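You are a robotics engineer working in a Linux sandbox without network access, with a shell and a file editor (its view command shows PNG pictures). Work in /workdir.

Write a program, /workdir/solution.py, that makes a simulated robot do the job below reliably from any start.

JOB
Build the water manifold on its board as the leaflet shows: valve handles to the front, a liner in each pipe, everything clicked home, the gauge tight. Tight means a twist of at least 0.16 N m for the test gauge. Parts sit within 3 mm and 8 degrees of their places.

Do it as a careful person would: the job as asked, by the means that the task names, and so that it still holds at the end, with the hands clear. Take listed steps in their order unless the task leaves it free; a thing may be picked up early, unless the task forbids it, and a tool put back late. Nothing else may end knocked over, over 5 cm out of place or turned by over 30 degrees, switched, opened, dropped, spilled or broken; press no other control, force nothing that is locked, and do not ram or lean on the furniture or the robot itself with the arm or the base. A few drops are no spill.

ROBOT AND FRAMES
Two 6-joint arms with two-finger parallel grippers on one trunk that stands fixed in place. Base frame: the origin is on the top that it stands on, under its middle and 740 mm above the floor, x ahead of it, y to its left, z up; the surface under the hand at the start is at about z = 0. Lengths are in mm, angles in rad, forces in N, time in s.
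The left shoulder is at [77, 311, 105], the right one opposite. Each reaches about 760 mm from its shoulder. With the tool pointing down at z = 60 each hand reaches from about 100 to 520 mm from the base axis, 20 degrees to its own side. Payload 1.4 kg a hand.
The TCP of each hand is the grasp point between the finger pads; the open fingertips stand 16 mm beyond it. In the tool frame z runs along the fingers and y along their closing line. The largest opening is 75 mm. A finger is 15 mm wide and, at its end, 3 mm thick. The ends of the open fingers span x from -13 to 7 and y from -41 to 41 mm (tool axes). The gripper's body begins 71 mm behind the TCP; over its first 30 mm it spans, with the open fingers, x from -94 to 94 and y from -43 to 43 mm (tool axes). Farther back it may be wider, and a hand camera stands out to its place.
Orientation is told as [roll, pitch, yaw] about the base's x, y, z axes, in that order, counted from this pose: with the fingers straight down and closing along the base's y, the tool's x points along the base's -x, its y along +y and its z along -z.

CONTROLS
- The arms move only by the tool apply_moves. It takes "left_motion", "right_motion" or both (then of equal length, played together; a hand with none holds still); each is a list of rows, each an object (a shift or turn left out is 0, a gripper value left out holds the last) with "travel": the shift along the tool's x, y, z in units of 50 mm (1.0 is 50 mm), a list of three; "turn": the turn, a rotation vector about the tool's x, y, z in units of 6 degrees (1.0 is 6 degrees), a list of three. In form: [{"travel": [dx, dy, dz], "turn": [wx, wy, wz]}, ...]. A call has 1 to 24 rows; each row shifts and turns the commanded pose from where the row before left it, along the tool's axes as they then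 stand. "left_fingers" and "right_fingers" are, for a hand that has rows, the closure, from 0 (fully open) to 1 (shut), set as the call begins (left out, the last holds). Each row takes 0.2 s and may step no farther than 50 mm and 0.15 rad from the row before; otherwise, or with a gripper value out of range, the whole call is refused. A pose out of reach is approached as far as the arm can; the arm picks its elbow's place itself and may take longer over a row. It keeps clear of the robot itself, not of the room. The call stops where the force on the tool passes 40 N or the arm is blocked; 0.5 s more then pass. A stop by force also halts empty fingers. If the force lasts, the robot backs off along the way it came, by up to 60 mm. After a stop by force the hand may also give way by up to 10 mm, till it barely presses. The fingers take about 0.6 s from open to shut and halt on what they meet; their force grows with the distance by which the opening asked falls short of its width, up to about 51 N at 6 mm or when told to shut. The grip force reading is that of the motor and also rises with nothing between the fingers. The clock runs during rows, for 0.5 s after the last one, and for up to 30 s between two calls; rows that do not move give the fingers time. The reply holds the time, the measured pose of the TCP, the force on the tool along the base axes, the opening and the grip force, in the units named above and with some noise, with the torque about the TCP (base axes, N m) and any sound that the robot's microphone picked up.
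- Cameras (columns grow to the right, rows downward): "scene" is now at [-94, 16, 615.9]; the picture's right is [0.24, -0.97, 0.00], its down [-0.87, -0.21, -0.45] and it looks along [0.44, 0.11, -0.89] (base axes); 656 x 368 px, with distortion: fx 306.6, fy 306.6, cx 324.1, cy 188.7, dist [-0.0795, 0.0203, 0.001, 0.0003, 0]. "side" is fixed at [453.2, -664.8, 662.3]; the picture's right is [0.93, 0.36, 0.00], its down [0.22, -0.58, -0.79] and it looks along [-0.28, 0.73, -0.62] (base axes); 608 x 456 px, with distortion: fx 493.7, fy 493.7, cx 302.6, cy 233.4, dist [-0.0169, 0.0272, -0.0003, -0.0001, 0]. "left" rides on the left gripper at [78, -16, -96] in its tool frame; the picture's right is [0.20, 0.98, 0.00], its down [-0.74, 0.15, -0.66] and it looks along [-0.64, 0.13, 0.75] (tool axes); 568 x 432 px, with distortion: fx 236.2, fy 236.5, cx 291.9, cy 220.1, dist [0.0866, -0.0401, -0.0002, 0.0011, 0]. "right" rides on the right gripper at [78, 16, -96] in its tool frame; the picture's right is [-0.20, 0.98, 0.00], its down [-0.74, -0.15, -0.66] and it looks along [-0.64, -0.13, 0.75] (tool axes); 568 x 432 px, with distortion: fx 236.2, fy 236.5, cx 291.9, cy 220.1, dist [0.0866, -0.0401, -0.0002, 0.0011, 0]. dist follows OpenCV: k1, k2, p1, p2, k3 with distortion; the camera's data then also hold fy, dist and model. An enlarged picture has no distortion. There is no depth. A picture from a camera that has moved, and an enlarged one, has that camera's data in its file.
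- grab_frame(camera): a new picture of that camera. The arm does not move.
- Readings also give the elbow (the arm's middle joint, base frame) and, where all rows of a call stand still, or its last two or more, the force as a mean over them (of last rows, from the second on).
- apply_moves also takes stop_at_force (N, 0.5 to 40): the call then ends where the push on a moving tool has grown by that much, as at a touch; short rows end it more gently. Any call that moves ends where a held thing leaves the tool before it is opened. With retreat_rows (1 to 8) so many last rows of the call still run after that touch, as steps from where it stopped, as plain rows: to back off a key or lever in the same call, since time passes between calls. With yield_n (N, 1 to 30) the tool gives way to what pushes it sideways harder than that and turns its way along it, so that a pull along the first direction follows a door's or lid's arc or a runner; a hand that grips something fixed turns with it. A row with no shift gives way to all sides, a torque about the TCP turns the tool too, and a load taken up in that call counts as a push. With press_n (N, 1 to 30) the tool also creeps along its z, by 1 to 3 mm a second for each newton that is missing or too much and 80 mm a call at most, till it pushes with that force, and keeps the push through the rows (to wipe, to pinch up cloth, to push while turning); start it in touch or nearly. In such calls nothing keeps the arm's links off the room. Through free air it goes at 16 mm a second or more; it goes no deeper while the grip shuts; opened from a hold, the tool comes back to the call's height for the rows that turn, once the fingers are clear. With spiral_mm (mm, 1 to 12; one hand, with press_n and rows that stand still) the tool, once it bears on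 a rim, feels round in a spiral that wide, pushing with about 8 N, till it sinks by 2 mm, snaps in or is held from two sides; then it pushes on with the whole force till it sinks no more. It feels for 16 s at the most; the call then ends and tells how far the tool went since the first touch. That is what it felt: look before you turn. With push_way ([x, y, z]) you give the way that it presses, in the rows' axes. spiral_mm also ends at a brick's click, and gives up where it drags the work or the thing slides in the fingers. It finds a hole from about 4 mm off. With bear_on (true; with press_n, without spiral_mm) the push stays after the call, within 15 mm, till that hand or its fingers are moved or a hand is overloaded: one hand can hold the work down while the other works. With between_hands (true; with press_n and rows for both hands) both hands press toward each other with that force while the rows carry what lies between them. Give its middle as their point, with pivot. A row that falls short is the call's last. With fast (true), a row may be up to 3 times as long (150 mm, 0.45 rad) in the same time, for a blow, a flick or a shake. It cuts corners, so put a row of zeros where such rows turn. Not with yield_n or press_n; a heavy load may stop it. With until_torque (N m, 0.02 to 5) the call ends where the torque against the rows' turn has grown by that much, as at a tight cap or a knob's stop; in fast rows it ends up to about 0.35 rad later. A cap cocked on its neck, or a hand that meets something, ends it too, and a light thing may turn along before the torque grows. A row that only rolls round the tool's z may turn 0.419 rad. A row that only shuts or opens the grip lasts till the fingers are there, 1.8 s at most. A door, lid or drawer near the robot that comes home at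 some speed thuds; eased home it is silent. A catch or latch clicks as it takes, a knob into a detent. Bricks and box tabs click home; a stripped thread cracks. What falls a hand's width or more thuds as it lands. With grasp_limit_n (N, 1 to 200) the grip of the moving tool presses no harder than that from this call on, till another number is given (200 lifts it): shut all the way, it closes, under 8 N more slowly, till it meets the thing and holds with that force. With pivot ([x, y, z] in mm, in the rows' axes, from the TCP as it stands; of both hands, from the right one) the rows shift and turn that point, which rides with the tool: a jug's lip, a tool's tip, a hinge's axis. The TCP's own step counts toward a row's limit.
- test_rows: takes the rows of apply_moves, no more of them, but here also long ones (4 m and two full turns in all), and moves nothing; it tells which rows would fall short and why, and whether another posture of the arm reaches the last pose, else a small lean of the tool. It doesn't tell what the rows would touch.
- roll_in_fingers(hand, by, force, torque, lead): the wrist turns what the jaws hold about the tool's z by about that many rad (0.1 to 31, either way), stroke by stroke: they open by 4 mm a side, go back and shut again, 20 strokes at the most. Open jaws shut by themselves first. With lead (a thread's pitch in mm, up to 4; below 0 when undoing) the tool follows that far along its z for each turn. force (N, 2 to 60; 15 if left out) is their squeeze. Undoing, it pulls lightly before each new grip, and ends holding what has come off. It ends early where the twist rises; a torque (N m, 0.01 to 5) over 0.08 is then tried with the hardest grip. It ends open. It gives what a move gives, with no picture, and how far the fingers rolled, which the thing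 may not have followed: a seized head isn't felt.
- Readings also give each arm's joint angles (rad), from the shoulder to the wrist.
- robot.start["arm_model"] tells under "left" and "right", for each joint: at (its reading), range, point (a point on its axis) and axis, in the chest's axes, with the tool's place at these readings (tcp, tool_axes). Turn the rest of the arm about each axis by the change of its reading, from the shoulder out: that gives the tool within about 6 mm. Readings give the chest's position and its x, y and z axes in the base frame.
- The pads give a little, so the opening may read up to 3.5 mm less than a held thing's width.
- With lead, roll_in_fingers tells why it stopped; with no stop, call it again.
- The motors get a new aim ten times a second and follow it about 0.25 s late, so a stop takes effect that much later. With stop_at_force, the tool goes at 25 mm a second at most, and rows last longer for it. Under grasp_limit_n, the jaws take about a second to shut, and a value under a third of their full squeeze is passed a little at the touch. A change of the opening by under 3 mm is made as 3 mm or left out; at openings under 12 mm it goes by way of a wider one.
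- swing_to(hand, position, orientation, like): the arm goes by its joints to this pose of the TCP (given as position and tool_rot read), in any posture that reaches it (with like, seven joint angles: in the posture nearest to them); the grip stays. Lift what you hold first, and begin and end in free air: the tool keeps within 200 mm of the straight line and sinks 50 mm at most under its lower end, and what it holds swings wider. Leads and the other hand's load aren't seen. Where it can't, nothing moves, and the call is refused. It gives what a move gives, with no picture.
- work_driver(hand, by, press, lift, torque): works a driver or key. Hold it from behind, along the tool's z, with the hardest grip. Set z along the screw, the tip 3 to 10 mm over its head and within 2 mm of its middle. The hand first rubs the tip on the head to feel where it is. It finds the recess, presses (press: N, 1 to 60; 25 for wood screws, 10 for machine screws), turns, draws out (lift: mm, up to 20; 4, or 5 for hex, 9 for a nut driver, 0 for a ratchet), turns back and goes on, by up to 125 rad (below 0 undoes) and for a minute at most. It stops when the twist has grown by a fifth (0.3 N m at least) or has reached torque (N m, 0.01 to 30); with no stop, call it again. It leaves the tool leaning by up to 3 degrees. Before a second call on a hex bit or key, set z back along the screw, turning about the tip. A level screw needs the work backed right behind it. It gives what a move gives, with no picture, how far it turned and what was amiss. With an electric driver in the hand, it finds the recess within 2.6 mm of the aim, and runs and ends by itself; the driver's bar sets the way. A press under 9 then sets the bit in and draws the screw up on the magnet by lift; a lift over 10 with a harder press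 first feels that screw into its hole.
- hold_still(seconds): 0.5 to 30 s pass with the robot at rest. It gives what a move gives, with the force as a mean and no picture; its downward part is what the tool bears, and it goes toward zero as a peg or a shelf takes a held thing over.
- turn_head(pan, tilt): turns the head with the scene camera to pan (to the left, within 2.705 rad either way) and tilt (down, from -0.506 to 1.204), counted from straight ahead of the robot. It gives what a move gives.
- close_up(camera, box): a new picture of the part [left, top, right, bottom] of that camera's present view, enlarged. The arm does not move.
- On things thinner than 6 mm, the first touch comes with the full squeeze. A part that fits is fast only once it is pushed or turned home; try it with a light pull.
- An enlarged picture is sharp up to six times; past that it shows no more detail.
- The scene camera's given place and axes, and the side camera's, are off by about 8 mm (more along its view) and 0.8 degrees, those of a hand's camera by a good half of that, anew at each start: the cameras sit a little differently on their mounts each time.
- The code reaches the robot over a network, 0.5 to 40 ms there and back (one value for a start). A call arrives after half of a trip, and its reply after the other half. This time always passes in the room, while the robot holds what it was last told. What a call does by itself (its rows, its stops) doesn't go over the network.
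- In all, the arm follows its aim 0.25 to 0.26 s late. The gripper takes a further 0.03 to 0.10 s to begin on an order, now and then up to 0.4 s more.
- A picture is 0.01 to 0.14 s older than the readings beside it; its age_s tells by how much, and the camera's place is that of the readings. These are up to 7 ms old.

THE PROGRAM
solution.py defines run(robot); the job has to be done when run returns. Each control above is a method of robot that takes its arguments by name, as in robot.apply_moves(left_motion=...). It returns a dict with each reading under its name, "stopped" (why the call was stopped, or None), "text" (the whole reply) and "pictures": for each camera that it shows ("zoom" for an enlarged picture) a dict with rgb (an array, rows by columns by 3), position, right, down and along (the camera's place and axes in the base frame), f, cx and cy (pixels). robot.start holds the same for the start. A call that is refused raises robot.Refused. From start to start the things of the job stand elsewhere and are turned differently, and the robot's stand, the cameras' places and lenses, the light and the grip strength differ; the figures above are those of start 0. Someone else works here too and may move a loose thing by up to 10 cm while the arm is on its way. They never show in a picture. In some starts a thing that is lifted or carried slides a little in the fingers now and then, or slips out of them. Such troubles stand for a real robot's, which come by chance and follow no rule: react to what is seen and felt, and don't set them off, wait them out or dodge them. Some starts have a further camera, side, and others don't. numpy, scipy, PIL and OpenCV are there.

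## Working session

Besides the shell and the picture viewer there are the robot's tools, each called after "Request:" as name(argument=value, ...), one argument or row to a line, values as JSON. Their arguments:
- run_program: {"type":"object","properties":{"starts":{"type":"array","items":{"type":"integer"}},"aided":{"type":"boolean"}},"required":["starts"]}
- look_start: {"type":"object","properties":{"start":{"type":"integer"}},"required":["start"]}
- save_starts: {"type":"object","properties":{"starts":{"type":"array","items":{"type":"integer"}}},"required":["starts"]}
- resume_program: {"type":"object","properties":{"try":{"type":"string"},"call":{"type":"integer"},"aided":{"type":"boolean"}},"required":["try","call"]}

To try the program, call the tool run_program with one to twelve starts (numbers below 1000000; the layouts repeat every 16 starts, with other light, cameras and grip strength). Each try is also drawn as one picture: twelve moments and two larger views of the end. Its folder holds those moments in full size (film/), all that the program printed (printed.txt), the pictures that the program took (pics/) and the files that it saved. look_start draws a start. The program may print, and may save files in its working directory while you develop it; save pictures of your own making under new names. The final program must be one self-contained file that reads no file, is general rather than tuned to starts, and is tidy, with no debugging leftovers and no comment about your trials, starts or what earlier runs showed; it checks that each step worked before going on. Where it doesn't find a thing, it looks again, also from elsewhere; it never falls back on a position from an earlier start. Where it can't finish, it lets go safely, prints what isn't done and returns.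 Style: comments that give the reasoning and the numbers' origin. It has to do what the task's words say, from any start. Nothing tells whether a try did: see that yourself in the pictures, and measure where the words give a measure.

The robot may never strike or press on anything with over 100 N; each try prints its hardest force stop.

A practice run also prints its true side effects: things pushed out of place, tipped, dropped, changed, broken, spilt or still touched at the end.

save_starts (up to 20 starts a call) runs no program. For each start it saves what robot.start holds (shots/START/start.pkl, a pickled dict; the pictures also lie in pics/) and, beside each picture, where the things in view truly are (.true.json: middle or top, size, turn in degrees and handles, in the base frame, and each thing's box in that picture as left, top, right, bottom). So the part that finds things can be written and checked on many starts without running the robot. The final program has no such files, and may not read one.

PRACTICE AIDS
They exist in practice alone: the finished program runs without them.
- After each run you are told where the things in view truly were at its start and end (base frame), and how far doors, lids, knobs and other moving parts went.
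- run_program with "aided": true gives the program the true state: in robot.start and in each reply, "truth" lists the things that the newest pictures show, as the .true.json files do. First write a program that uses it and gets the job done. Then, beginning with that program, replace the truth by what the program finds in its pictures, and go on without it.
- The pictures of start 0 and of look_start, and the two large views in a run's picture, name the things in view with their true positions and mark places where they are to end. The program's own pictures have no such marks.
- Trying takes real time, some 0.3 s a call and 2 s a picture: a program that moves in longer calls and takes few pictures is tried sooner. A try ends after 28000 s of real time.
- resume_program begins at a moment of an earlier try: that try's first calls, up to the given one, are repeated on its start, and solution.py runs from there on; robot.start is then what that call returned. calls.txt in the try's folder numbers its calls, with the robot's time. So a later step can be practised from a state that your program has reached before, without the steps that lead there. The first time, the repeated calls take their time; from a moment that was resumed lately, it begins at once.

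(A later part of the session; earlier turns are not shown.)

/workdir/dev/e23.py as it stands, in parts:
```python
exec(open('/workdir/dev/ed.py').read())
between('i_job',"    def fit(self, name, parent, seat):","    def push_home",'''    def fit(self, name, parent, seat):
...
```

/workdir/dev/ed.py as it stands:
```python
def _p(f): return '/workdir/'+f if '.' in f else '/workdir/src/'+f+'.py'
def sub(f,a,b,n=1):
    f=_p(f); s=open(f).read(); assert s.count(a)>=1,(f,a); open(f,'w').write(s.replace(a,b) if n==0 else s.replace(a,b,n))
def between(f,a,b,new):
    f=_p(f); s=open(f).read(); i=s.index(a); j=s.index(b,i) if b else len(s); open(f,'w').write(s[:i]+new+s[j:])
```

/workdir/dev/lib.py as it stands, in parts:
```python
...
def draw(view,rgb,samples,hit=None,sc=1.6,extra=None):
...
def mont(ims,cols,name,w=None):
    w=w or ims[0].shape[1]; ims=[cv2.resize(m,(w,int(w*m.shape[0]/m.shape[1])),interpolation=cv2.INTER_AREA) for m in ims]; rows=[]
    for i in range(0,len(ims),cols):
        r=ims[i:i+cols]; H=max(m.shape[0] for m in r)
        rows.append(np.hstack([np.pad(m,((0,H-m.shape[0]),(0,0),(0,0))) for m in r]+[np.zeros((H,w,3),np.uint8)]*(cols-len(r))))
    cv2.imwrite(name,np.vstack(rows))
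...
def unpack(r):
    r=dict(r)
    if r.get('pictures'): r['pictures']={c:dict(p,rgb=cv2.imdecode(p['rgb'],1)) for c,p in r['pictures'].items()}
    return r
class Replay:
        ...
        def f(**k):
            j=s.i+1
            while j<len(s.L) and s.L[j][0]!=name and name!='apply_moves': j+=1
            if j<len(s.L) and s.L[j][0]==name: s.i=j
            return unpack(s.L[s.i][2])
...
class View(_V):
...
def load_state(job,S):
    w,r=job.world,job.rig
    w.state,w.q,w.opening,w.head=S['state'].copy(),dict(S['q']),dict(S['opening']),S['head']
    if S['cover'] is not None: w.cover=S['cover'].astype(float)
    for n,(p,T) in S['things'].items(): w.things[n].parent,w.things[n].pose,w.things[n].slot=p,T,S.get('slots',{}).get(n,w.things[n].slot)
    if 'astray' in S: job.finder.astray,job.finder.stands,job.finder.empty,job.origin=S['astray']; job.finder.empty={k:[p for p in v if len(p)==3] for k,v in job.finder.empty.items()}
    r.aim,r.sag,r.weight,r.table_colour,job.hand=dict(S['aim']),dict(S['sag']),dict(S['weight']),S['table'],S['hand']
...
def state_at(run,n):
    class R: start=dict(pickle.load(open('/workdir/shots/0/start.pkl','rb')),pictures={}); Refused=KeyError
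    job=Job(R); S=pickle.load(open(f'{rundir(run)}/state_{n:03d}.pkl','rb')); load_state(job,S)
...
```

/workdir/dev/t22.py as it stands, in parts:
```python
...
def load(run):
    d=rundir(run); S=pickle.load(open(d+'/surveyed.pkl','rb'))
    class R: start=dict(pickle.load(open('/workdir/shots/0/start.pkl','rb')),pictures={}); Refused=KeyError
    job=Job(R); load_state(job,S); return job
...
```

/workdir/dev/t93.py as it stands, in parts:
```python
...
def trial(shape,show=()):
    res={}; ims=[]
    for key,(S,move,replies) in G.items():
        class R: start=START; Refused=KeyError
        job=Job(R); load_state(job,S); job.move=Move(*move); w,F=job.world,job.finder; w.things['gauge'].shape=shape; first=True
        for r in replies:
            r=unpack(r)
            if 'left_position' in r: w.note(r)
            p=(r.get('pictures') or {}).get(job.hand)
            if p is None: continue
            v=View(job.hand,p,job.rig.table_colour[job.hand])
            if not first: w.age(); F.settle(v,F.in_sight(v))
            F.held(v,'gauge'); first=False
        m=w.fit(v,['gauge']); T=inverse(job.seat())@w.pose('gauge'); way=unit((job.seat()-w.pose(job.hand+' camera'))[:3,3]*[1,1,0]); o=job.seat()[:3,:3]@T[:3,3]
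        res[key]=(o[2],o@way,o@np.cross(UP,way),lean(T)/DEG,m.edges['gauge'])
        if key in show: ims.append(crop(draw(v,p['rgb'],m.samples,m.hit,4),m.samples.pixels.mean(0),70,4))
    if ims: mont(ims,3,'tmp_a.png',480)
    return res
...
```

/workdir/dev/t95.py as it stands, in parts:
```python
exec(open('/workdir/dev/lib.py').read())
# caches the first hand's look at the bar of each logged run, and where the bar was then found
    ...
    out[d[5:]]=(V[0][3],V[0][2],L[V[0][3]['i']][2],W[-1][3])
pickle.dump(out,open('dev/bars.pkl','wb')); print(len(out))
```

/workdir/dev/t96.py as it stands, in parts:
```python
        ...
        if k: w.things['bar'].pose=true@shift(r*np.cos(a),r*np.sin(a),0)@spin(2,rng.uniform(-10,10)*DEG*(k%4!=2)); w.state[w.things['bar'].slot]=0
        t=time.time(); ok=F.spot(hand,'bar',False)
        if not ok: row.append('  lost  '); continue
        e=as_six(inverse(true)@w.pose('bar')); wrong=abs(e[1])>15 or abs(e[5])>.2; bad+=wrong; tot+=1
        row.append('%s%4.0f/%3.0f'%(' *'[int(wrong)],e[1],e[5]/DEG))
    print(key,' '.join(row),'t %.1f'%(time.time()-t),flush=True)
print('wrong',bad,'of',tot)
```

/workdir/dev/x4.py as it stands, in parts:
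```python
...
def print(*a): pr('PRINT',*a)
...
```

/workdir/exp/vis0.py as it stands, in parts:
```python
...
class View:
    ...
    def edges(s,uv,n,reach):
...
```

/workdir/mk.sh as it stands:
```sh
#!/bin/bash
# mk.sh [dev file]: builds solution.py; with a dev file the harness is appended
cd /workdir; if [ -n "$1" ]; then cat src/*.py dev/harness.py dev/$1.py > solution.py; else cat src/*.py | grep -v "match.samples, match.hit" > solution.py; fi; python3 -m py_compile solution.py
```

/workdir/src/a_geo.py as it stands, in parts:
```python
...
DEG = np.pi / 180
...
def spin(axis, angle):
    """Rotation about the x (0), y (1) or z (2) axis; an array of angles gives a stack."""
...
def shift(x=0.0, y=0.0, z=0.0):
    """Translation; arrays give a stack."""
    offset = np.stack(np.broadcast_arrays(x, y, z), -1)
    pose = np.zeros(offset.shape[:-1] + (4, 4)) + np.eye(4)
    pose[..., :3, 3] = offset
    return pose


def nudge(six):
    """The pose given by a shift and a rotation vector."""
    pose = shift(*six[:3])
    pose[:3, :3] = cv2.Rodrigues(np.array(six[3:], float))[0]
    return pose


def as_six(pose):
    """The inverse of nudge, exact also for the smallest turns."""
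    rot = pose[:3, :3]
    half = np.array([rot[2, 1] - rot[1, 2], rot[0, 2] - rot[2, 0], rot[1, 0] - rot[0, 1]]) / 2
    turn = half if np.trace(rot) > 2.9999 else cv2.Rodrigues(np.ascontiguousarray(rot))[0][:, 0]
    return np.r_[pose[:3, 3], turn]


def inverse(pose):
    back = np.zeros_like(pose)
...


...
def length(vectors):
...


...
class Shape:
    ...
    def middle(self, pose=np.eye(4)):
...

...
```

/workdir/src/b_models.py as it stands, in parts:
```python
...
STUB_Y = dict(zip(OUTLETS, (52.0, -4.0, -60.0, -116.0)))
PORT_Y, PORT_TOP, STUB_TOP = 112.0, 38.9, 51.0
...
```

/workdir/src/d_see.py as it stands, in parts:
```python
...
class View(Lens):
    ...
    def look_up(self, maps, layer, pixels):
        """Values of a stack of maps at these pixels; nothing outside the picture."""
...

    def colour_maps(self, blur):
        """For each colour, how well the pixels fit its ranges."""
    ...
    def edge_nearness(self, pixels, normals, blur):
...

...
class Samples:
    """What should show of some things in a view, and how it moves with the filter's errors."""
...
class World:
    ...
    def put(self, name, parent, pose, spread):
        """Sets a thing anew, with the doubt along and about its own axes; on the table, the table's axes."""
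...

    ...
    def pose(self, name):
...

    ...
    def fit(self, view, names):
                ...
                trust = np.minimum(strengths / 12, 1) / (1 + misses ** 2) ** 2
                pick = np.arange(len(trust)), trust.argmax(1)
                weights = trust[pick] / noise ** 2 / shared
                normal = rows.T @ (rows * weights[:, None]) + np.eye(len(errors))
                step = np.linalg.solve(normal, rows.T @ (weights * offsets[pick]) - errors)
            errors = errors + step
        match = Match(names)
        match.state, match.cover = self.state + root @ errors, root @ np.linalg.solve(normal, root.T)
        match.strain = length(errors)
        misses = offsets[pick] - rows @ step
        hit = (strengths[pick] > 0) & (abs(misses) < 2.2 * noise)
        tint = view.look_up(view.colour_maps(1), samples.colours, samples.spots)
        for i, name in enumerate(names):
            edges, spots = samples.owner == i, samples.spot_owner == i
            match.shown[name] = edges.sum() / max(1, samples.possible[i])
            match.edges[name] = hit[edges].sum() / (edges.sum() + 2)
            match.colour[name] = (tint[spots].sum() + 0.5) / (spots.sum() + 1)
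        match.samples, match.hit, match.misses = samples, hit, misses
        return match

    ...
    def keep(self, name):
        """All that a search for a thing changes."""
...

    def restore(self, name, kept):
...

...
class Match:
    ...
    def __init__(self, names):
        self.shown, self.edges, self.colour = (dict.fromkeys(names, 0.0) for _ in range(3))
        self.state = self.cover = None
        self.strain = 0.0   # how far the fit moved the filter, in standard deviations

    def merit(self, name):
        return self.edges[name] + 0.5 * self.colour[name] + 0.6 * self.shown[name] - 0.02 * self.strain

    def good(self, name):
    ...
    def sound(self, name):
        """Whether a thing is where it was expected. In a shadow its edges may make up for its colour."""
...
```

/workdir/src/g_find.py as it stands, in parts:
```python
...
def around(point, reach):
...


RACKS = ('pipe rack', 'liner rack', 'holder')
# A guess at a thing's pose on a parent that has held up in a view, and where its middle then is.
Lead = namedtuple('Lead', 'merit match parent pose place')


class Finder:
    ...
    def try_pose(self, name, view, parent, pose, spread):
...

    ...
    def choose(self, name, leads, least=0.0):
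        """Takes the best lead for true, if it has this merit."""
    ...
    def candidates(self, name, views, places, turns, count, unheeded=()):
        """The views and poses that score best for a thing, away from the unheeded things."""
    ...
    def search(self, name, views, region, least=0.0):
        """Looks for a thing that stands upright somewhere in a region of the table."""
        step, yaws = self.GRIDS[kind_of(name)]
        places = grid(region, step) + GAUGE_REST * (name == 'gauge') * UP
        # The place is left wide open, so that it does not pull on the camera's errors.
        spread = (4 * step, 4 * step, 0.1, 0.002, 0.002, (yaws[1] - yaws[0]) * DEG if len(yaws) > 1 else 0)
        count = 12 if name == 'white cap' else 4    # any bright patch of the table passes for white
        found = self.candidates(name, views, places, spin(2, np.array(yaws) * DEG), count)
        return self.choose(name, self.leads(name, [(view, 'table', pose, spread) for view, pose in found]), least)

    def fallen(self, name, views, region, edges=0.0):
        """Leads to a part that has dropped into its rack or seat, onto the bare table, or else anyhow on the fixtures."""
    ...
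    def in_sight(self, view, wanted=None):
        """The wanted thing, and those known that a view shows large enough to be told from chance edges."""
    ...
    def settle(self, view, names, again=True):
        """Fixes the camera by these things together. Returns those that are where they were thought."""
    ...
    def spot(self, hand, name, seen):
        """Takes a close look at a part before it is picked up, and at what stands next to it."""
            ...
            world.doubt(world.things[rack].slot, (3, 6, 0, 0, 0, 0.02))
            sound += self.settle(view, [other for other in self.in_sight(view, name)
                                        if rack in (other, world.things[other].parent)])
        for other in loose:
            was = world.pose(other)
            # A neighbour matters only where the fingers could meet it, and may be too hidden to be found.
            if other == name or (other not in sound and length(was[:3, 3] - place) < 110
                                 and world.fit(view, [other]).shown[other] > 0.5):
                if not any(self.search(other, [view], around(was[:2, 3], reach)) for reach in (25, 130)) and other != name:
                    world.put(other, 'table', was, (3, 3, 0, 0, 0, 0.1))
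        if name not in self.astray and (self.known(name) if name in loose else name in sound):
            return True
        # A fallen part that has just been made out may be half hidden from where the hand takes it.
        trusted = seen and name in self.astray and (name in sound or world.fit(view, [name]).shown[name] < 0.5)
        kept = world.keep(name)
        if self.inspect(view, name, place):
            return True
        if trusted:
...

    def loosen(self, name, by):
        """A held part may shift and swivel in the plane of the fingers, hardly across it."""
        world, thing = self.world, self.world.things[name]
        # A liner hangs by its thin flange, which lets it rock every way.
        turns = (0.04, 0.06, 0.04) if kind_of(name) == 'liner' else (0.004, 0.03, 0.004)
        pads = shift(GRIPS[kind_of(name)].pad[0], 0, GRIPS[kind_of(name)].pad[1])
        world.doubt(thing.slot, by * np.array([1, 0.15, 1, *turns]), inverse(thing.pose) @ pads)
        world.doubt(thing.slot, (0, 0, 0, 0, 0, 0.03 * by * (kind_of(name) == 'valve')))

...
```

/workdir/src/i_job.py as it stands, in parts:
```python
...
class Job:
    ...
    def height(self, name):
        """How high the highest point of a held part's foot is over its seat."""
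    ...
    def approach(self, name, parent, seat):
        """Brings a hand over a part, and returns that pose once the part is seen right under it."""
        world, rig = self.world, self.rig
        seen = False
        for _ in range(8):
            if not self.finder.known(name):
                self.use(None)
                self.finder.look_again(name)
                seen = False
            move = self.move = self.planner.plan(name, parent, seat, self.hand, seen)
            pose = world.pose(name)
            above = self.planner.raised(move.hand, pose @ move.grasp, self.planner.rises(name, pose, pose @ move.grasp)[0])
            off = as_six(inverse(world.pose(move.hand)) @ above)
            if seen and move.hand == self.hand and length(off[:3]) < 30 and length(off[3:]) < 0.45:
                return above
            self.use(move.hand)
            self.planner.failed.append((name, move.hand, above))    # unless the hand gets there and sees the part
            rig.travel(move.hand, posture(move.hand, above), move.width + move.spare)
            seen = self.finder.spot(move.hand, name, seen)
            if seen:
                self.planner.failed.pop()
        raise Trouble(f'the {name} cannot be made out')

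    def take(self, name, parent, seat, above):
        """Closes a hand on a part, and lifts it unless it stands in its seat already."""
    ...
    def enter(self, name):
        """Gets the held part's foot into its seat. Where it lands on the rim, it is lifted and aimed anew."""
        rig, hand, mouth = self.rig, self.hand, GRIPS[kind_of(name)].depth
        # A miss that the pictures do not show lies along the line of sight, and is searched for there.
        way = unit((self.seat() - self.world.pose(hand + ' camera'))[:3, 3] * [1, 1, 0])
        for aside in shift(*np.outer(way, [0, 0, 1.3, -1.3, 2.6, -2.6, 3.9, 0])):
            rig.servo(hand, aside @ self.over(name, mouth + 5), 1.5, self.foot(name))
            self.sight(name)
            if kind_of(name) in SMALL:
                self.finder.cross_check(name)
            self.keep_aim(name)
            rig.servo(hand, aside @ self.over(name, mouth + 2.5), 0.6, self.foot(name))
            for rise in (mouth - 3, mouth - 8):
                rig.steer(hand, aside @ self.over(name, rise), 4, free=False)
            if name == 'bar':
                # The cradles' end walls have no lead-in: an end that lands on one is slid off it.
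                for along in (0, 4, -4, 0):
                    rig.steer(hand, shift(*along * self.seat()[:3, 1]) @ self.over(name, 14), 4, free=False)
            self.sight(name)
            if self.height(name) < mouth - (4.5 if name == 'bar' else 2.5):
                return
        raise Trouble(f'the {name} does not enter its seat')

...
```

```bash
cd /workdir && export OMP_NUM_THREADS=1 && python3 - <<'E'
exec(open('dev/ed.py').read())
sub('g_find',"""        found = self.candidates(name, views, places, spin(2, np.array(yaws) * DEG), count)
""","""        found = self.candidates(name, views, places, spin(2, np.array(yaws) * DEG), count)
        if name == 'bar':
            found += [(view, pose @ alias) for view, pose in found[:1] for alias in BAR_ALIASES]
""")
sub('g_find',"""RACKS = ('pipe rack', 'liner rack', 'holder')
""","""RACKS = ('pipe rack', 'liner rack', 'holder')
# The bar's stubs repeat and look much like its port, so it also fits a picture whole stubs off, or end for end.
BAR_ALIASES = [shift(y=y) @ spin(2, turn) @ shift(y=-STUB_Y['blue'])
               for y in (PORT_Y, *STUB_Y.values()) for turn in (0, np.pi)]
""")
sub('g_find',"""                if not any(self.search(other, [view], around(was[:2, 3], reach)) for reach in (25, 130)) and other != name:
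""","""                reaches = (130,) if other == 'bar' else (25, 130)
                if not any(self.search(other, [view], around(was[:2, 3], reach)) for reach in reaches) and other != name:
""")
sub('d_see',"""        return self.edges[name] + 0.5 * self.colour[name] + 0.6 * self.shown[name] - 0.02 * self.strain
""","""        # Only part of the long bar fits in a hand's picture, so more of it in view speaks for nothing.
        shown = min(1, 2 * self.shown[name]) if name == 'bar' else self.shown[name]
        return self.edges[name] + 0.5 * self.colour[name] + 0.6 * shown - 0.02 * self.strain
""")
s=open('dev/t96.py').read()
s=s.replace("t=time.time(); ok=","LE=[]; _l=F.leads; F.leads=lambda n,*a:(lambda r:(LE.extend(r if n=='bar' else []),r)[1])(_l(n,*a)); t=time.time(); ok=")
s=s.replace("        row.append('%s%4.0f/%3.0f'%(' *'[int(wrong)],e[1],e[5]/DEG))","""        mid=w.things['bar'].shape.middle(true); right=lambda l:length(l.place-mid)<15 and l.pose[:3,0]@true[:3,0]>0
        row.append('%s%4.0f/%3.0f %.2f-%.2f'%(' *'[int(wrong)],e[1],e[5]/DEG,max([l.merit for l in LE if right(l)],default=0),max([l.merit for l in LE if not right(l)],default=0)))""")
open('dev/t96.py','w').write(s)
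E
time python3 dev/t96.py 4
```

```text
048_start113 *  56/ -0 1.53-1.57 * 104/-180 1.48-1.58 * 104/-179 1.53-1.62 * 104/-180 1.51-1.62 t 2.9
048_start114 *  56/  0 1.81-1.83 *  56/ -0 1.79-1.82 *  56/ -0 1.81-1.82 *  56/  0 1.80-1.82 t 2.5
048_start117 *  48/-180 1.58-1.61 * -10/180 1.51-1.59    -3/ -1 1.59-1.57     0/  0 1.66-1.62 t 2.4
048_start126 * -64/180 1.77-1.78 * -64/180 1.77-1.78 * -64/180 1.77-1.78 * -64/180 1.77-1.78 t 2.8
050_start118 *  56/  0 1.49-1.54 *  56/  0 1.43-1.51 *  56/  0 1.43-1.50 *  56/  0 1.46-1.53 t 3.1
050_start119    -0/  0 1.81-1.74    10/ -1 1.81-1.73     0/  0 1.81-1.74     0/  0 1.81-1.74 t 2.7
050_start120 *  56/  0 1.51-1.51 * 112/  1 1.48-1.53 *  56/ -0 1.46-1.46 *  56/  0 1.46-1.47 t 3.1
050_start122    -0/ -0 1.51-1.50 * 112/  1 1.54-1.61 *  56/  0 1.55-1.61 *  56/  0 1.53-1.60 t 3.1
050_start123     0/  0 1.60-1.59 *  47/ -3 1.57-1.67     0/  0 1.61-1.59    -0/ -0 1.60-1.58 t 3.0
050_start125 *  56/ -0 1.77-1.78 *  56/  0 1.75-1.78 *  56/  0 1.77-1.80 *  56/ -0 1.76-1.78 t 3.0
051_start128 *  56/ -0 1.71-1.72 *  56/ -0 1.67-1.70 *  56/  0 1.68-1.72 *  56/ -0 1.67-1.70 t 2.4
051_start130 *  56/  0 1.69-1.70 *  56/ -0 1.69-1.70 *  56/  0 1.67-1.71 *  24/ -4 0.00-1.41 t 2.3
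051_start131 *  56/ -0 1.53-1.55 *  55/ -1 1.53-1.60 *  47/180 1.49-1.51 *  55/ -1 1.53-1.58 t 2.1
051_start132    -0/ -0 1.73-1.72     0/  0 1.73-1.71     0/  0 1.74-1.72 *  56/  0 1.73-1.77 t 2.3
051_start133 *  56/  0 1.66-1.71 *  56/  0 1.62-1.67 *  56/ -0 1.61-1.68 *  48/ -1 1.66-1.71 t 2.1
051_start140    -0/ -0 1.75-1.68    -0/ -0 1.73-1.66    -0/ -0 1.73-1.68    -0/ -0 1.72-1.67 t 2.7
051_start142    -0/ -0 1.75-1.72    -0/ -0 1.74-1.69    -0/ -0 1.75-1.72     0/  0 1.73-1.68 t 3.0
051_start153     0/  0 1.81-1.78    -0/ -0 1.80-1.77    -0/  0 1.80-1.77    -0/ -0 1.79-1.78 t 3.3
052_start159     0/ -0 1.75-1.57 * -64/180 1.73-1.78 * -64/180 1.75-1.78 * -64/180 1.73-1.78 t 3.2
052_start161 *  56/ -0 1.52-1.59 * 112/ -0 1.50-1.59 * 113/  0 1.51-1.59 *  56/ -0 1.49-1.59 t 3.2
052_start166 *  56/  0 1.58-1.64 *  57/  0 1.47-1.57 *  57/  0 1.56-1.66 *  57/  0 1.59-1.65 t 3.0
052_start169    -0/ -0 1.88-1.81    -0/ -0 1.88-1.81    -0/ -0 1.88-1.81    -0/ -0 1.88-1.81 t 3.1
052_start170 *  56/ -0 1.56-1.61 *  56/ -0 1.55-1.57 *  56/ -0 1.55-1.59 *  56/ -0 1.56-1.58 t 3.1
052_start171 *  56/  0 1.69-1.70 *  58/  0 1.69-1.70 *  56/  0 1.68-1.71    -0/ -0 1.70-1.69 t 3.1
052_start174 * -64/180 1.85-1.90 * -64/180 1.85-1.88 * -64/-180 1.84-1.89 * -66/-178 0.00-1.86 t 3.6
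052_start175     0/  0 1.67-1.51    -0/ -0 1.67-1.65     0/ -0 1.68-1.66    -0/ -0 1.67-1.65 t 2.8
056_start210    -0/ -0 1.70-1.60 *  56/ -0 1.71-1.73 *  56/ -0 1.69-1.73 *  52/ -4 1.69-1.72 t 2.2
wrong 72 of 108
real	5m3.590s
user	4m59.803s
sys	0m5.033s
```

```bash
cd /workdir && export OMP_NUM_THREADS=1 && cp src_ctx14/*.py src/ && cat > dev/t97.py <<'E'
exec(open('/workdir/dev/lib.py').read())
G=pickle.load(open('dev/bars.pkl','rb')); START=dict(pickle.load(open('/workdir/shots/0/start.pkl','rb')),pictures={})
AL=[(k,t) for t in (0,1) for k in range(-2,3)]; ims=[]
print(' '*14,' '.join('%5s'%('%+d%s'%(k,'r'*t)) for k,t in AL))
for key,(S,hand,reply,A) in G.items():
    class R: start=START; Refused=KeyError
    job=Job(R); load_state(job,S); load_state(job,A); w,F=job.world,job.finder; true=w.pose('bar')
    view=View(hand,unpack(reply)['pictures'][hand],job.rig.table_colour[hand]); C=[]; E=[]
    for k,t in AL:
        w.put('bar','table',true@shift(y=-4+56*k)@spin(2,t*np.pi)@shift(y=4),np.zeros(6))
        s=Samples(w,view,['bar'],w.state); tint=view.look_up(view.colour_maps(1),s.colours,s.spots)
        C.append((tint-.4).sum()); E.append((view.edge_nearness(s.pixels,s.normals,2)-.2).sum())
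        if (k,t)==(0,0): ims.append(draw(view,view.raw,None,None,1,s.spots[tint<.4]))
    C=np.array(C); E=np.array(E)
    print('%-14s'%key,' '.join('%5.1f'%(c-C[2]) for c in C),'|',' '.join('%4.0f'%(c-E[2]) for c in E))
mont(ims[:12],4,'tmp_a.png',420)
E
python3 dev/t97.py
```

```text
                  -2    -1    +0    +1    +2   -2r   -1r   +0r   +1r   +2r
048_start113   -24.9 -13.8   0.0   1.4  -2.7 -18.1  -5.8  -1.7  -0.5  -6.1 |  -59  -28    0  -36  -69  -42  -18  -19  -53  -82
048_start114   -35.4 -14.8   0.0  -8.1 -18.9 -22.1  -5.3  -8.9 -20.0 -29.6 |  -76  -42    0  -37  -72  -60  -28  -27  -58  -91
048_start117   -15.0  -8.1   0.0  -1.1  -2.9 -12.4  -2.2  -0.4  -3.3  -6.7 |  -38  -19    0  -15  -27  -26   -8   -8  -26  -36
048_start126   -29.0 -16.6   0.0 -17.4 -32.5 -16.8  -6.9 -11.6 -27.4 -43.7 |  -67  -39    0  -30  -60  -56  -28  -27  -43  -71
050_start118   -26.4 -14.8   0.0  -3.3  -8.1 -18.5  -7.6  -5.0  -7.3 -13.1 |  -59  -27    0  -37  -71  -47  -15  -19  -52  -83
050_start119   -19.3  -7.2   0.0  -5.2 -11.8 -13.2  -2.2  -5.2 -13.8 -22.6 |  -50  -25    0  -18  -37  -39   -9  -12  -33  -47
050_start120   -22.2 -11.5   0.0  -3.4  -5.8 -20.0  -8.1  -3.0  -5.2 -10.3 |  -61  -34    0  -35  -73  -54  -26  -24  -55  -81
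050_start122   -28.2 -13.2   0.0  -2.3  -6.5 -17.5  -2.8  -2.2  -6.5 -15.7 |  -48  -19    0  -35  -65  -39  -10  -21  -52  -74
050_start123   -27.6 -14.6   0.0  -7.7 -17.4 -20.5  -5.4  -8.6 -16.6 -24.6 |  -56  -27    0  -35  -70  -40   -9  -20  -58  -83
050_start125   -24.0  -7.7   0.0  -7.9 -14.8 -15.0  -4.0  -5.5 -13.9 -21.7 |  -57  -33    0  -33  -63  -44  -13  -21  -50  -73
051_start128   -23.8 -12.5   0.0  -5.7 -11.1 -13.8  -4.5  -5.5 -11.0 -18.9 |  -48  -22    0  -34  -62  -34  -14  -21  -48  -71
051_start130   -32.9 -14.9   0.0  -8.0 -18.7 -24.0  -7.2  -9.0 -18.7 -28.0 |  -87  -44    0  -31  -65  -71  -33  -30  -56  -81
051_start131   -30.9 -14.8   0.0   1.1  -0.7 -18.4  -4.9  -0.3   1.1  -2.1 |  -59  -24    0  -28  -49  -55  -27  -17  -42  -57
051_start132   -31.3 -17.3   0.0  -7.0 -17.5 -21.2  -4.9  -7.1 -15.5 -25.7 |  -44  -27    0  -39  -71  -37  -10  -22  -56  -79
051_start133   -38.0 -16.5   0.0  -4.8 -14.5 -22.0  -6.2  -5.8 -11.9 -21.2 |  -84  -39    0  -38  -74  -72  -27  -25  -56  -82
051_start140   -33.3 -14.3   0.0  -8.0 -16.9 -19.6  -3.5  -6.7 -17.1 -27.6 |  -71  -33    0  -35  -70  -57  -24  -20  -56  -84
051_start142   -28.3 -15.1   0.0 -18.5 -33.3 -15.9  -7.7 -12.7 -30.0 -46.2 |  -87  -54    0  -37  -74  -77  -43  -28  -53  -86
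051_start153   -21.1 -12.0   0.0 -17.2 -30.0 -12.2  -7.0 -12.6 -24.6 -38.7 |  -84  -47    0  -39  -69  -77  -43  -23  -54  -82
052_start159   -25.1 -14.1   0.0 -10.9 -30.1 -13.8  -8.4 -14.1 -26.7 -41.9 |  -70  -43    0  -27  -61  -57  -34  -26  -49  -71
052_start161   -24.7 -14.8   0.0   3.1  -1.8 -19.7  -7.4  -3.2   0.7  -3.5 |  -64  -36    0  -34  -71  -58  -26  -22  -52  -81
052_start166   -27.1 -11.8   0.0  -0.3  -2.6 -17.7  -6.1  -3.0  -3.9 -13.3 |  -50  -18    0  -29  -55  -40  -10  -22  -46  -66
052_start169   -19.6 -10.9   0.0 -12.4 -24.7 -10.7  -4.5  -7.9 -16.8 -31.7 |  -48  -29    0  -18  -46  -38  -19  -12  -34  -53
052_start170   -24.0 -12.9   0.0  -5.9 -15.1 -16.8  -8.5  -7.0 -14.5 -20.3 |  -44  -22    0  -38  -71  -26  -10  -25  -54  -81
052_start171   -31.5 -18.3   0.0  -8.8 -14.5 -23.2  -7.0  -6.5 -12.7 -20.4 |  -43  -24    0  -29  -56  -43  -15  -19  -50  -64
052_start174   -25.2 -13.6   0.0 -18.4 -32.4 -15.7  -7.0 -13.2 -27.1 -45.6 |  -81  -51    0  -25  -71  -76  -42  -23  -36  -72
052_start175   -23.7 -12.5   0.0 -12.8 -25.5 -13.5  -7.4 -12.7 -23.0 -33.3 |  -83  -49    0  -32  -55  -72  -41  -25  -48  -75
056_start210   -35.8 -15.7   0.0  -7.6 -18.4 -24.7  -7.7  -9.8 -19.2 -28.2 |  -70  -37    0  -30  -59  -51  -26  -29  -52  -77
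```

View /workdir/tmp_a.png

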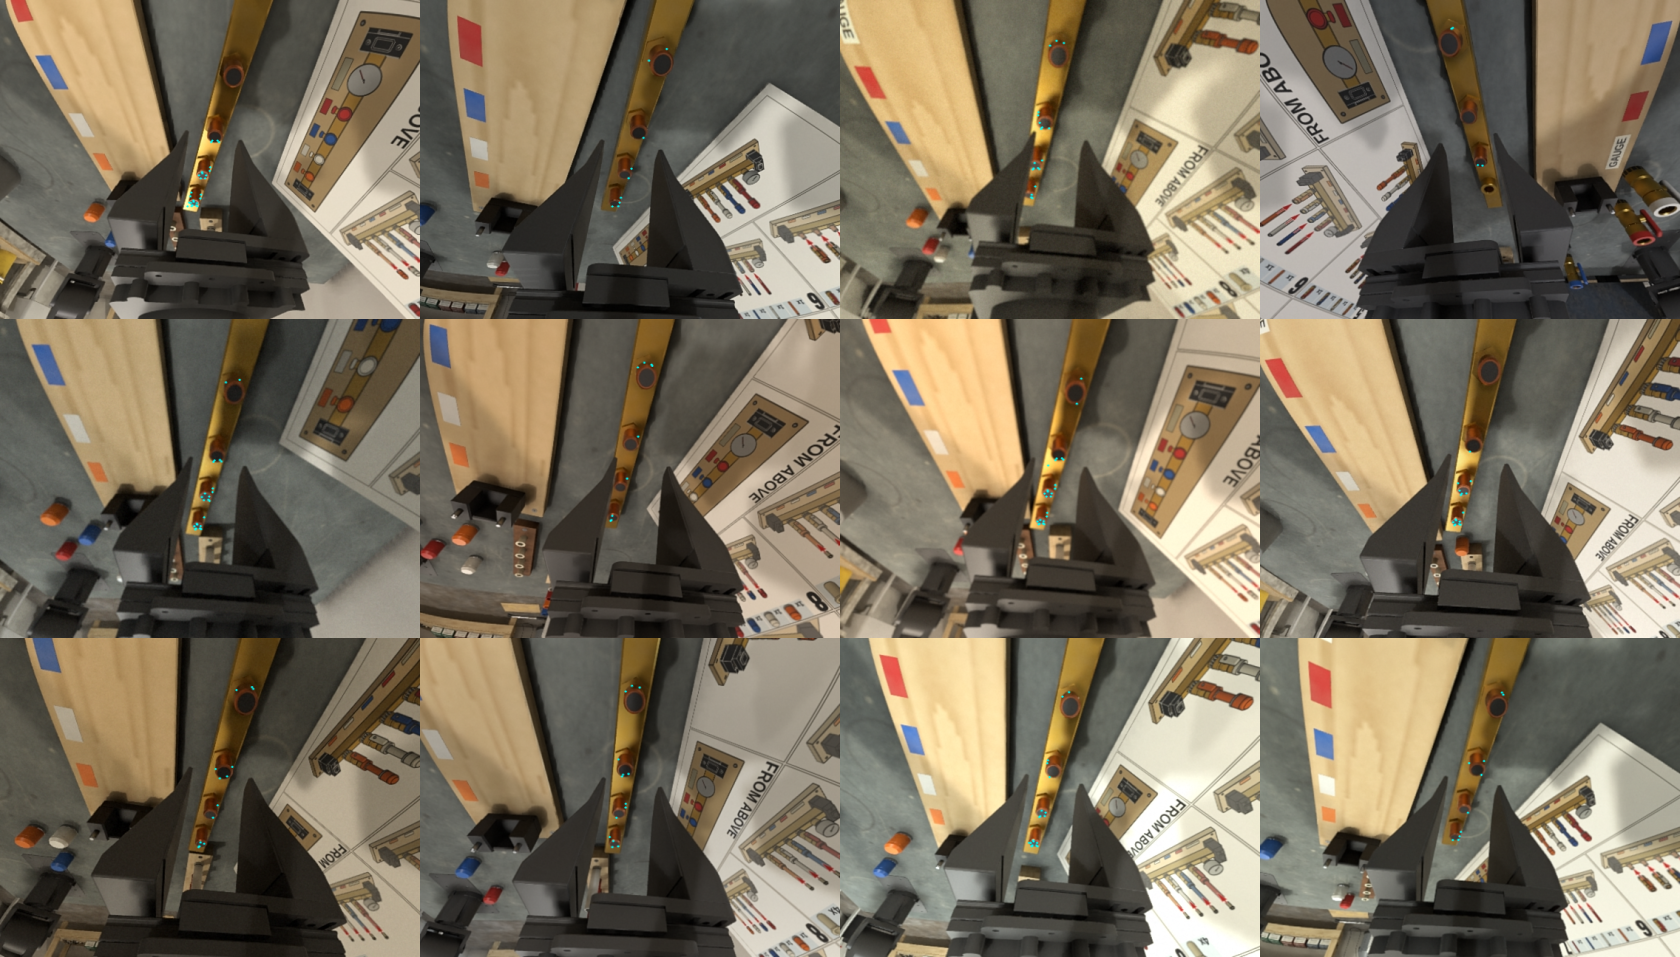

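```bash
cd /workdir && export OMP_NUM_THREADS=1 && cat > dev/t98.py <<'E'
exec(open('/workdir/dev/lib.py').read())
G=pickle.load(open('dev/bars.pkl','rb')); START=dict(pickle.load(open('/workdir/shots/0/start.pkl','rb')),pictures={})
AL=[(k,t) for t in (0,1) for k in range(-2,3)]; D={}; rng=np.random.default_rng(0)
for key,(S,hand,reply,A) in G.items():
    class R: start=START; Refused=KeyError
    job=Job(R); load_state(job,S); load_state(job,A); w,F=job.world,job.finder; true=w.pose('bar')
    view=View(hand,unpack(reply)['pictures'][hand],job.rig.table_colour[hand]); load_state(job,S); w.things['bar'].parent=None; F.settle(view,F.in_sight(view))
    for rep in range(2):
      rows=[]
      for k,t in AL:
        m=F.try_pose('bar',view,'table',true@shift(y=-4+56*k)@spin(2,t*np.pi)@shift(y=4)@nudge(rng.normal(size=6)*[2,4,0,0,0,.01]),(6,6,.1,.002,.002,.03))
        s=Samples(w,view,['bar'],m.state); tint=view.look_up(view.colour_maps(1),s.colours,s.spots)
        rows.append((m.shown['bar'],m.edges['bar'],m.colour['bar'],m.strain,len(s.pixels),len(tint),view.edge_nearness(s.pixels,s.normals,1).sum(),view.edge_nearness(s.pixels,s.normals,2).sum(),tint.sum()))
      D[key,rep]=np.array(rows)
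pickle.dump(D,open('dev/bars_d.pkl','wb'))
E
time python3 dev/t98.py; cat > dev/t99.py <<'E'
import pickle,numpy as np
np.set_printoptions(precision=2,suppress=True,linewidth=170)
D=pickle.load(open('/workdir/dev/bars_d.pkl','rb')); A=np.array(list(D.values())); sh,ed,co,st,n,ns,e1,e2,ti=np.moveaxis(A,-1,0)
def rep(tag,S):
    M=S[:,2:3]-S; M[:,2]=np.inf; mid=np.median(M,0); print(tag,'wrong',(M.min(1)<0).sum(),'worst share',(M.min(0)/mid)[[1,3,6,7,8]],'median',mid[[1,3,6,7,8]])
rep('merit',ed+.5*co+.6*sh-.02*st)
for c in (.2,.3,.4,.5): rep('hits %.1f'%c,n*(ed-c)+(ti-.4*ns))
for c in (.1,.15,.2,.25,.3):
  for wc in (0,1,2):
    rep('e2 %.2f %d'%(c,wc),e2-c*n+wc*(ti-.4*ns))
for c in (.1,.2,.3): rep('e1 %.2f'%c,e1-c*n+(ti-.4*ns))
E
python3 dev/t99.py
```

```text
merit wrong 3 worst share [ 0.19  0.07  0.13 -0.2   0.02] median [0.14 0.09 0.07 0.08 0.18]
hits 0.2 wrong 1 worst share [ 0.09  0.56 -0.08  0.16  0.36] median [51.58 46.1  26.45 33.77 74.14]
hits 0.3 wrong 0 worst share [0.15 0.4  0.2  0.18 0.33] median [57.64 41.07 32.64 33.87 70.07]
hits 0.4 wrong 0 worst share [0.23 0.2  0.41 0.2  0.28] median [57.48 33.33 36.42 33.93 61.66]
hits 0.5 wrong 3 worst share [ 0.29 -0.12  0.26  0.22  0.16] median [59.29 24.55 44.03 34.18 54.27]
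e2 0.10 0 wrong 8 worst share [ 0.31  0.33 -0.12  0.43  0.44] median [23.77 39.86 14.69 20.46 60.46]
e2 0.10 1 wrong 0 worst share [0.49 0.56 0.06 0.34 0.43] median [36.64 44.21 20.25 26.39 67.78]
e2 0.10 2 wrong 0 worst share [0.44 0.58 0.12 0.28 0.38] median [51.81 52.2  25.13 32.58 84.04]
e2 0.15 0 wrong 0 worst share [0.4  0.43 0.13 0.44 0.45] median [27.82 35.95 19.99 20.91 56.31]
e2 0.15 1 wrong 0 worst share [0.49 0.58 0.26 0.35 0.42] median [40.71 41.98 24.99 26.87 66.22]
e2 0.15 2 wrong 0 worst share [0.45 0.55 0.27 0.29 0.36] median [55.08 48.35 29.93 33.03 82.74]
e2 0.20 0 wrong 0 worst share [0.48 0.52 0.3  0.45 0.45] median [29.96 32.85 23.43 21.16 52.15]
e2 0.20 1 wrong 0 worst share [0.5  0.57 0.33 0.36 0.41] median [44.03 39.3  28.85 27.34 63.32]
e2 0.20 2 wrong 0 worst share [0.45 0.48 0.33 0.3  0.36] median [59.28 47.68 32.6  33.48 78.54]
e2 0.25 0 wrong 0 worst share [0.47 0.51 0.4  0.46 0.44] median [34.5  29.47 25.17 21.28 49.21]
e2 0.25 1 wrong 0 worst share [0.5  0.57 0.36 0.36 0.38] median [48.36 35.42 31.86 27.82 63.67]
e2 0.25 2 wrong 0 worst share [0.46 0.45 0.34 0.29 0.36] median [63.27 43.28 37.71 33.93 74.34]
e2 0.30 0 wrong 0 worst share [0.51 0.52 0.43 0.47 0.44] median [35.86 25.09 27.7  21.52 45.06]
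e2 0.30 1 wrong 0 worst share [0.51 0.57 0.4  0.37 0.37] median [50.84 31.59 32.91 28.29 59.47]
e2 0.30 2 wrong 0 worst share [0.47 0.4  0.37 0.23 0.34] median [65.11 38.83 39.2  34.38 72.15]
e1 0.10 wrong 1 worst share [ 0.38  0.54 -0.03  0.29  0.3 ] median [40.88 41.53 20.76 28.55 61.8 ]
e1 0.20 wrong 0 worst share [0.41 0.52 0.11 0.31 0.27] median [47.26 32.88 28.3  29.51 56.2 ]
e1 0.30 wrong 0 worst share [0.45 0.37 0.22 0.32 0.24] median [52.49 25.11 30.68 29.72 49.01]
real	1m21.781s
user	1m20.128s
sys	0m1.612s
/workdir/dev/t99.py:5: RuntimeWarning: invalid value encountered in divide
  M=S[:,2:3]-S; M[:,2]=np.inf; mid=np.median(M,0); print(tag,'wrong',(M.min(1)<0).sum(),'worst share',(M.min(0)/mid)[[1,3,6,7,8]],'median',mid[[1,3,6,7,8]])
```

```bash
cd /workdir && export OMP_NUM_THREADS=1 && grep -n "^from\|^import" src/a_geo.py && python3 - <<'E'
exec(open('dev/ed.py').read())
sub('g_find',"""                if not any(self.search(other, [view], around(was[:2, 3], reach)) for reach in (25, 130)) and other != name:
""","""                reaches = (130,) if other == 'bar' else (25, 130)   # the long bar half fits in many places
                if not any(self.search(other, [view], around(was[:2, 3], reach)) for reach in reaches) and other != name:
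""")
sub('g_find',"""    def loosen(self, name, by):
""","""    def count_stubs(self, hand):
        \"\"\"The bar's stubs repeat and look much like its port, so it also fits a picture whole stubs off, or end
        for end. Of these poses the true one explains the most edges.
        \"\"\"
        world, view = self.world, self.rig.view(hand)
        pose, kept, leads = world.pose('bar'), world.keep('bar'), []
        for y in (PORT_Y, *STUB_Y.values()):
            for guess in pose @ shift(y=y) @ spin(2, np.array([0, np.pi])) @ shift(y=-STUB_Y['blue']):
                match = self.try_pose('bar', view, 'table', guess, (10, 10, 0.3, 0.002, 0.002, 0.05))
                if match.sound('bar'):
                    # Where it is right, an outline lies about twice so near to the picture's edges.
                    nearness = view.edge_nearness(match.samples.pixels, match.samples.normals, 2) - 0.3
                    leads.append(Lead(nearness.sum(), match, 'table', guess, None))
        if not self.choose('bar', leads, -np.inf):
            world.restore('bar', kept)

    def loosen(self, name, by):
""")
sub('d_see',"""        match.samples, match.hit, match.misses = samples, hit, misses
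""","""        match.hit, match.misses = hit, misses
""")
sub('d_see',"""        match.strain = length(errors)
""","""        match.samples, match.strain = samples, length(errors)
""")
sub('d_see',"        self.state = self.cover = None\n","        self.state = self.cover = self.samples = None\n")
sub('mk.sh','match.samples, match.hit','match.hit, match.misses')
sub('i_job',"""                self.planner.failed.pop()
""","""                self.planner.failed.pop()
                if name == 'bar' and world.things[name].parent == 'table':
                    self.finder.count_stubs(move.hand)
""")
sub('i_job',"""            if self.height(name) < mouth - (4.5 if name == 'bar' else 2.5):
""","""            # The bar's far end is judged less well. The gauge sinks only 5 mm, to its thread, and may look 3 mm too high.
            if self.height(name) < mouth - {'bar': 4.5, 'gauge': 1}.get(name, 2.5):
""")
s=open('dev/t96.py').read()
i=s.index("LE=[]"); j=s.index("    print(key")
s=s[:i]+"""t=time.time(); ok=F.spot(hand,'bar',False)
        if not ok: row.append('  lost  '); continue
        LE=[]; _c=F.choose; F.choose=lambda n,l,*a:(LE.extend(l),_c(n,l,*a))[1]; F.count_stubs(hand)
        e=as_six(inverse(true)@w.pose('bar')); wrong=abs(e[1])>4 or abs(e[0])>3 or abs(e[5])>.03; bad+=wrong; tot+=1
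        M=sorted([l.merit for l in LE]+[-99]*2)
        row.append('%s%4.0f/%3.0f %3.0f(%2.0f)'%(' *'[int(wrong)],e[1],e[5]/DEG,M[-1],M[-1]-M[-2]))
"""+s[j:]
open('dev/t96.py','w').write(s)
E
time python3 dev/t96.py 4
```

```text
8:from collections import namedtuple
9:from copy import copy
10:from itertools import groupby, islice
12:import cv2
13:import numpy as np
14:from scipy.sparse.csgraph import dijkstra
15:from scipy.spatial import ConvexHull
048_start113    -0/  0 110(16)    -0/ -0 109(13)    -0/  0 110(19)    -0/  0 109(20) t 3.0
048_start114    -0/ -0 104(27)    -0/ -0 105(27)    -0/ -0 104(27)     0/  0 105(28) t 2.6
048_start117    -0/ -0  54( 8)    -3/ -1  63( 9)    -3/ -1  62( 8)     1/  0  51( 6) t 2.4
048_start126     0/  0  87(20)     0/  0  86(20)    -0/ -0  87(20)    -0/ -0  87(20) t 2.8
050_start118    -0/ -0 110(21)    -0/ -0 108(18)    -0/ -0 108(17)     0/  0 109(19) t 3.1
050_start119    -0/  0  84(11) *  10/ -1  83(11)     0/  0  83(11)    -0/  0  84(11) t 2.6
050_start120     0/ -0 111(24)     0/  0 111(16)    -0/ -0 114(25)    -0/  0 113(21) t 2.5
050_start122    -0/  0  95(19)    -0/  0  96(21)     0/  0  96(21)    -0/ -0  96(21) t 2.3
050_start123     0/  0  97(16) *  -9/ -3  91(19)     0/  0  97(15)    -0/ -0  98(17) t 2.3
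050_start125    -0/ -0  87(20)    -0/ -0  87(20)     0/  0  86(18)    -0/ -0  88(20) t 2.2
051_start128     0/  0  93(20)    -0/ -0  93(20)     0/  0  93(17)    -0/ -0  93(20) t 2.7
051_start130    -0/ -0  97(22)    -0/ -0  98(23)    -0/ -0  97(22)   lost   t 1.7
051_start131    -0/ -0  70(17)    -2/ -0  69(23)    -1/ -0  70(18)    -1/ -0  70(14) t 2.8
051_start132    -0/ -0  94(16)     0/  0  79(19)     0/  0  95(16)     0/  0  95(17) t 2.9
051_start133    -0/  0  94(25)    -0/  0  94(23)    -1/ -0  94(27) *  -5/ -1  93(24) t 2.6
051_start140    -0/ -0 106(21)    -0/ -0 106(21)    -0/ -0 106(21)    -0/ -0 106(20) t 2.9
051_start142     0/ -0 118(27)     0/ -0 117(25)    -0/ -0 118(26)     0/  0 117(25) t 2.8
051_start153     0/  0 120(23)     0/  0 120(22) * -64/-180  89( 0)     0/  0 120(22) t 3.1
052_start159     0/ -0  83(24)     0/ -0  84(25)    -0/ -0  85(27)    -0/ -0  84(24) t 2.8
052_start161     0/ -0 108(21)    -0/  0 109(21)     0/  0 109(21)     0/  0 109(21) t 3.0
052_start166     0/ -0  78(16)     1/  0  79(18)     0/  0  79(16)    -0/  0  79(16) t 2.0
052_start169    -0/ -0  93(10)    -0/ -0  93(10)    -0/ -0  94(10)    -0/ -0  94(11) t 2.2
052_start170    -0/ -0  87(15)    -0/ -0  87(16)    -0/  0  86(14)    -0/  0  86(14) t 2.2
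052_start171     0/  0  73(19)     1/  0  72(20)     0/  0  73(19)    -0/ -0  73(19) t 2.1
052_start174     0/  0 111(22)     0/  0 111(22)     0/  0 112(22) *  -2/  2 112(22) t 2.3
052_start175     0/  0 108(25)    -0/ -0 107(25)     0/  0 108(25)    -0/ -0 107(25) t 2.2
056_start210     0/ -0  88(17)     0/ -0  88(18)    -0/ -0  87(18) *  -2/ -4  88(19) t 2.1
wrong 6 of 107
real	4m36.553s
user	4m33.176s
sys	0m4.745s
```

```bash
cd /workdir && export OMP_NUM_THREADS=1 && sed -e "s#for key,(S,hand,reply,A) in G.items():#for key,(S,hand,reply,A) in [(k,v) for k,v in G.items() if k in ('051_start153',)]*3:#; s#F.count_stubs(hand)#print('first',(as_six(inverse(true)@w.pose('bar'))*[1,1,1,57,57,57]).round(1)); F.count_stubs(hand); print('   ',[(round(float(l.merit)),round(float((inverse(true)@l.pose)[1,3])),'r'*int((inverse(true)@l.pose)[0,0]<0)) for l in LE])#" dev/t96.py > dev/t96b.py && python3 dev/t96b.py 3
```

```text
first [-0.  0.  0.  0.  0.  0.]
    [(20, 116, ''), (30, 108, 'r'), (70, 56, ''), (57, 48, 'r'), (120, 0, ''), (97, -8, 'r'), (83, -56, ''), (88, -64, 'r'), (53, -112, ''), (46, -120, 'r')]
first [-0.1  0.  -0.  -0.  -0.   0. ]
    [(19, 116, ''), (70, 56, ''), (56, 48, 'r'), (120, 0, ''), (98, -8, 'r'), (83, -56, ''), (88, -64, 'r'), (53, -112, ''), (46, -120, 'r')]
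first [-0.  0.  0.  0. -0. -0.]
    [(38, 116, ''), (30, 108, 'r'), (69, 56, ''), (57, 48, 'r'), (120, 0, ''), (97, -8, 'r'), (82, -56, ''), (88, -64, 'r'), (53, -112, ''), (46, -120, 'r')]
051_start153     0/  0 120(23)     0/  0 120(22)     0/  0 120(23) t 2.8
first [-0.  0.  0.  0.  0.  0.]
    [(20, 116, ''), (30, 108, 'r'), (70, 56, ''), (57, 48, 'r'), (120, 0, ''), (97, -8, 'r'), (83, -56, ''), (88, -64, 'r'), (53, -112, ''), (46, -120, 'r')]
first [ 0.1 -0.  -0.  -0.   0.   0. ]
    [(19, 116, ''), (30, 108, 'r'), (70, 56, ''), (56, 48, 'r'), (89, 0, ''), (97, -8, 'r'), (83, -56, ''), (88, -64, 'r'), (54, -112, ''), (46, -120, 'r')]
first [-0.  0.  0.  0. -0. -0.]
    [(38, 116, ''), (30, 108, 'r'), (69, 56, ''), (57, 48, 'r'), (120, 0, ''), (97, -8, 'r'), (82, -56, ''), (88, -64, 'r'), (53, -112, ''), (46, -120, 'r')]
051_start153     0/  0 120(23) *  -8/180  97( 8)     0/  0 120(23) t 2.6
first [-0.  0.  0.  0.  0.  0.]
    [(20, 116, ''), (30, 108, 'r'), (70, 56, ''), (57, 48, 'r'), (120, 0, ''), (97, -8, 'r'), (83, -56, ''), (88, -64, 'r'), (53, -112, ''), (46, -120, 'r')]
first [ 0.3  0.1  0.  -0.   0.   0.1]
    [(19, 116, ''), (30, 108, 'r'), (70, 56, ''), (56, 48, 'r'), (120, 0, ''), (67, -8, 'r'), (82, -56, ''), (88, -64, 'r'), (53, -112, ''), (46, -120, 'r')]
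first [-0.  -0.1 -0.  -0.   0.   0. ]
    [(20, 116, ''), (70, 56, ''), (57, 48, 'r'), (88, 0, ''), (68, -8, 'r'), (83, -56, ''), (89, -64, 'r'), (53, -112, ''), (46, -120, 'r')]
051_start153     0/  0 120(23)     0/  0 120(32) * -64/-180  89( 0) t 2.2
wrong 2 of 9
```

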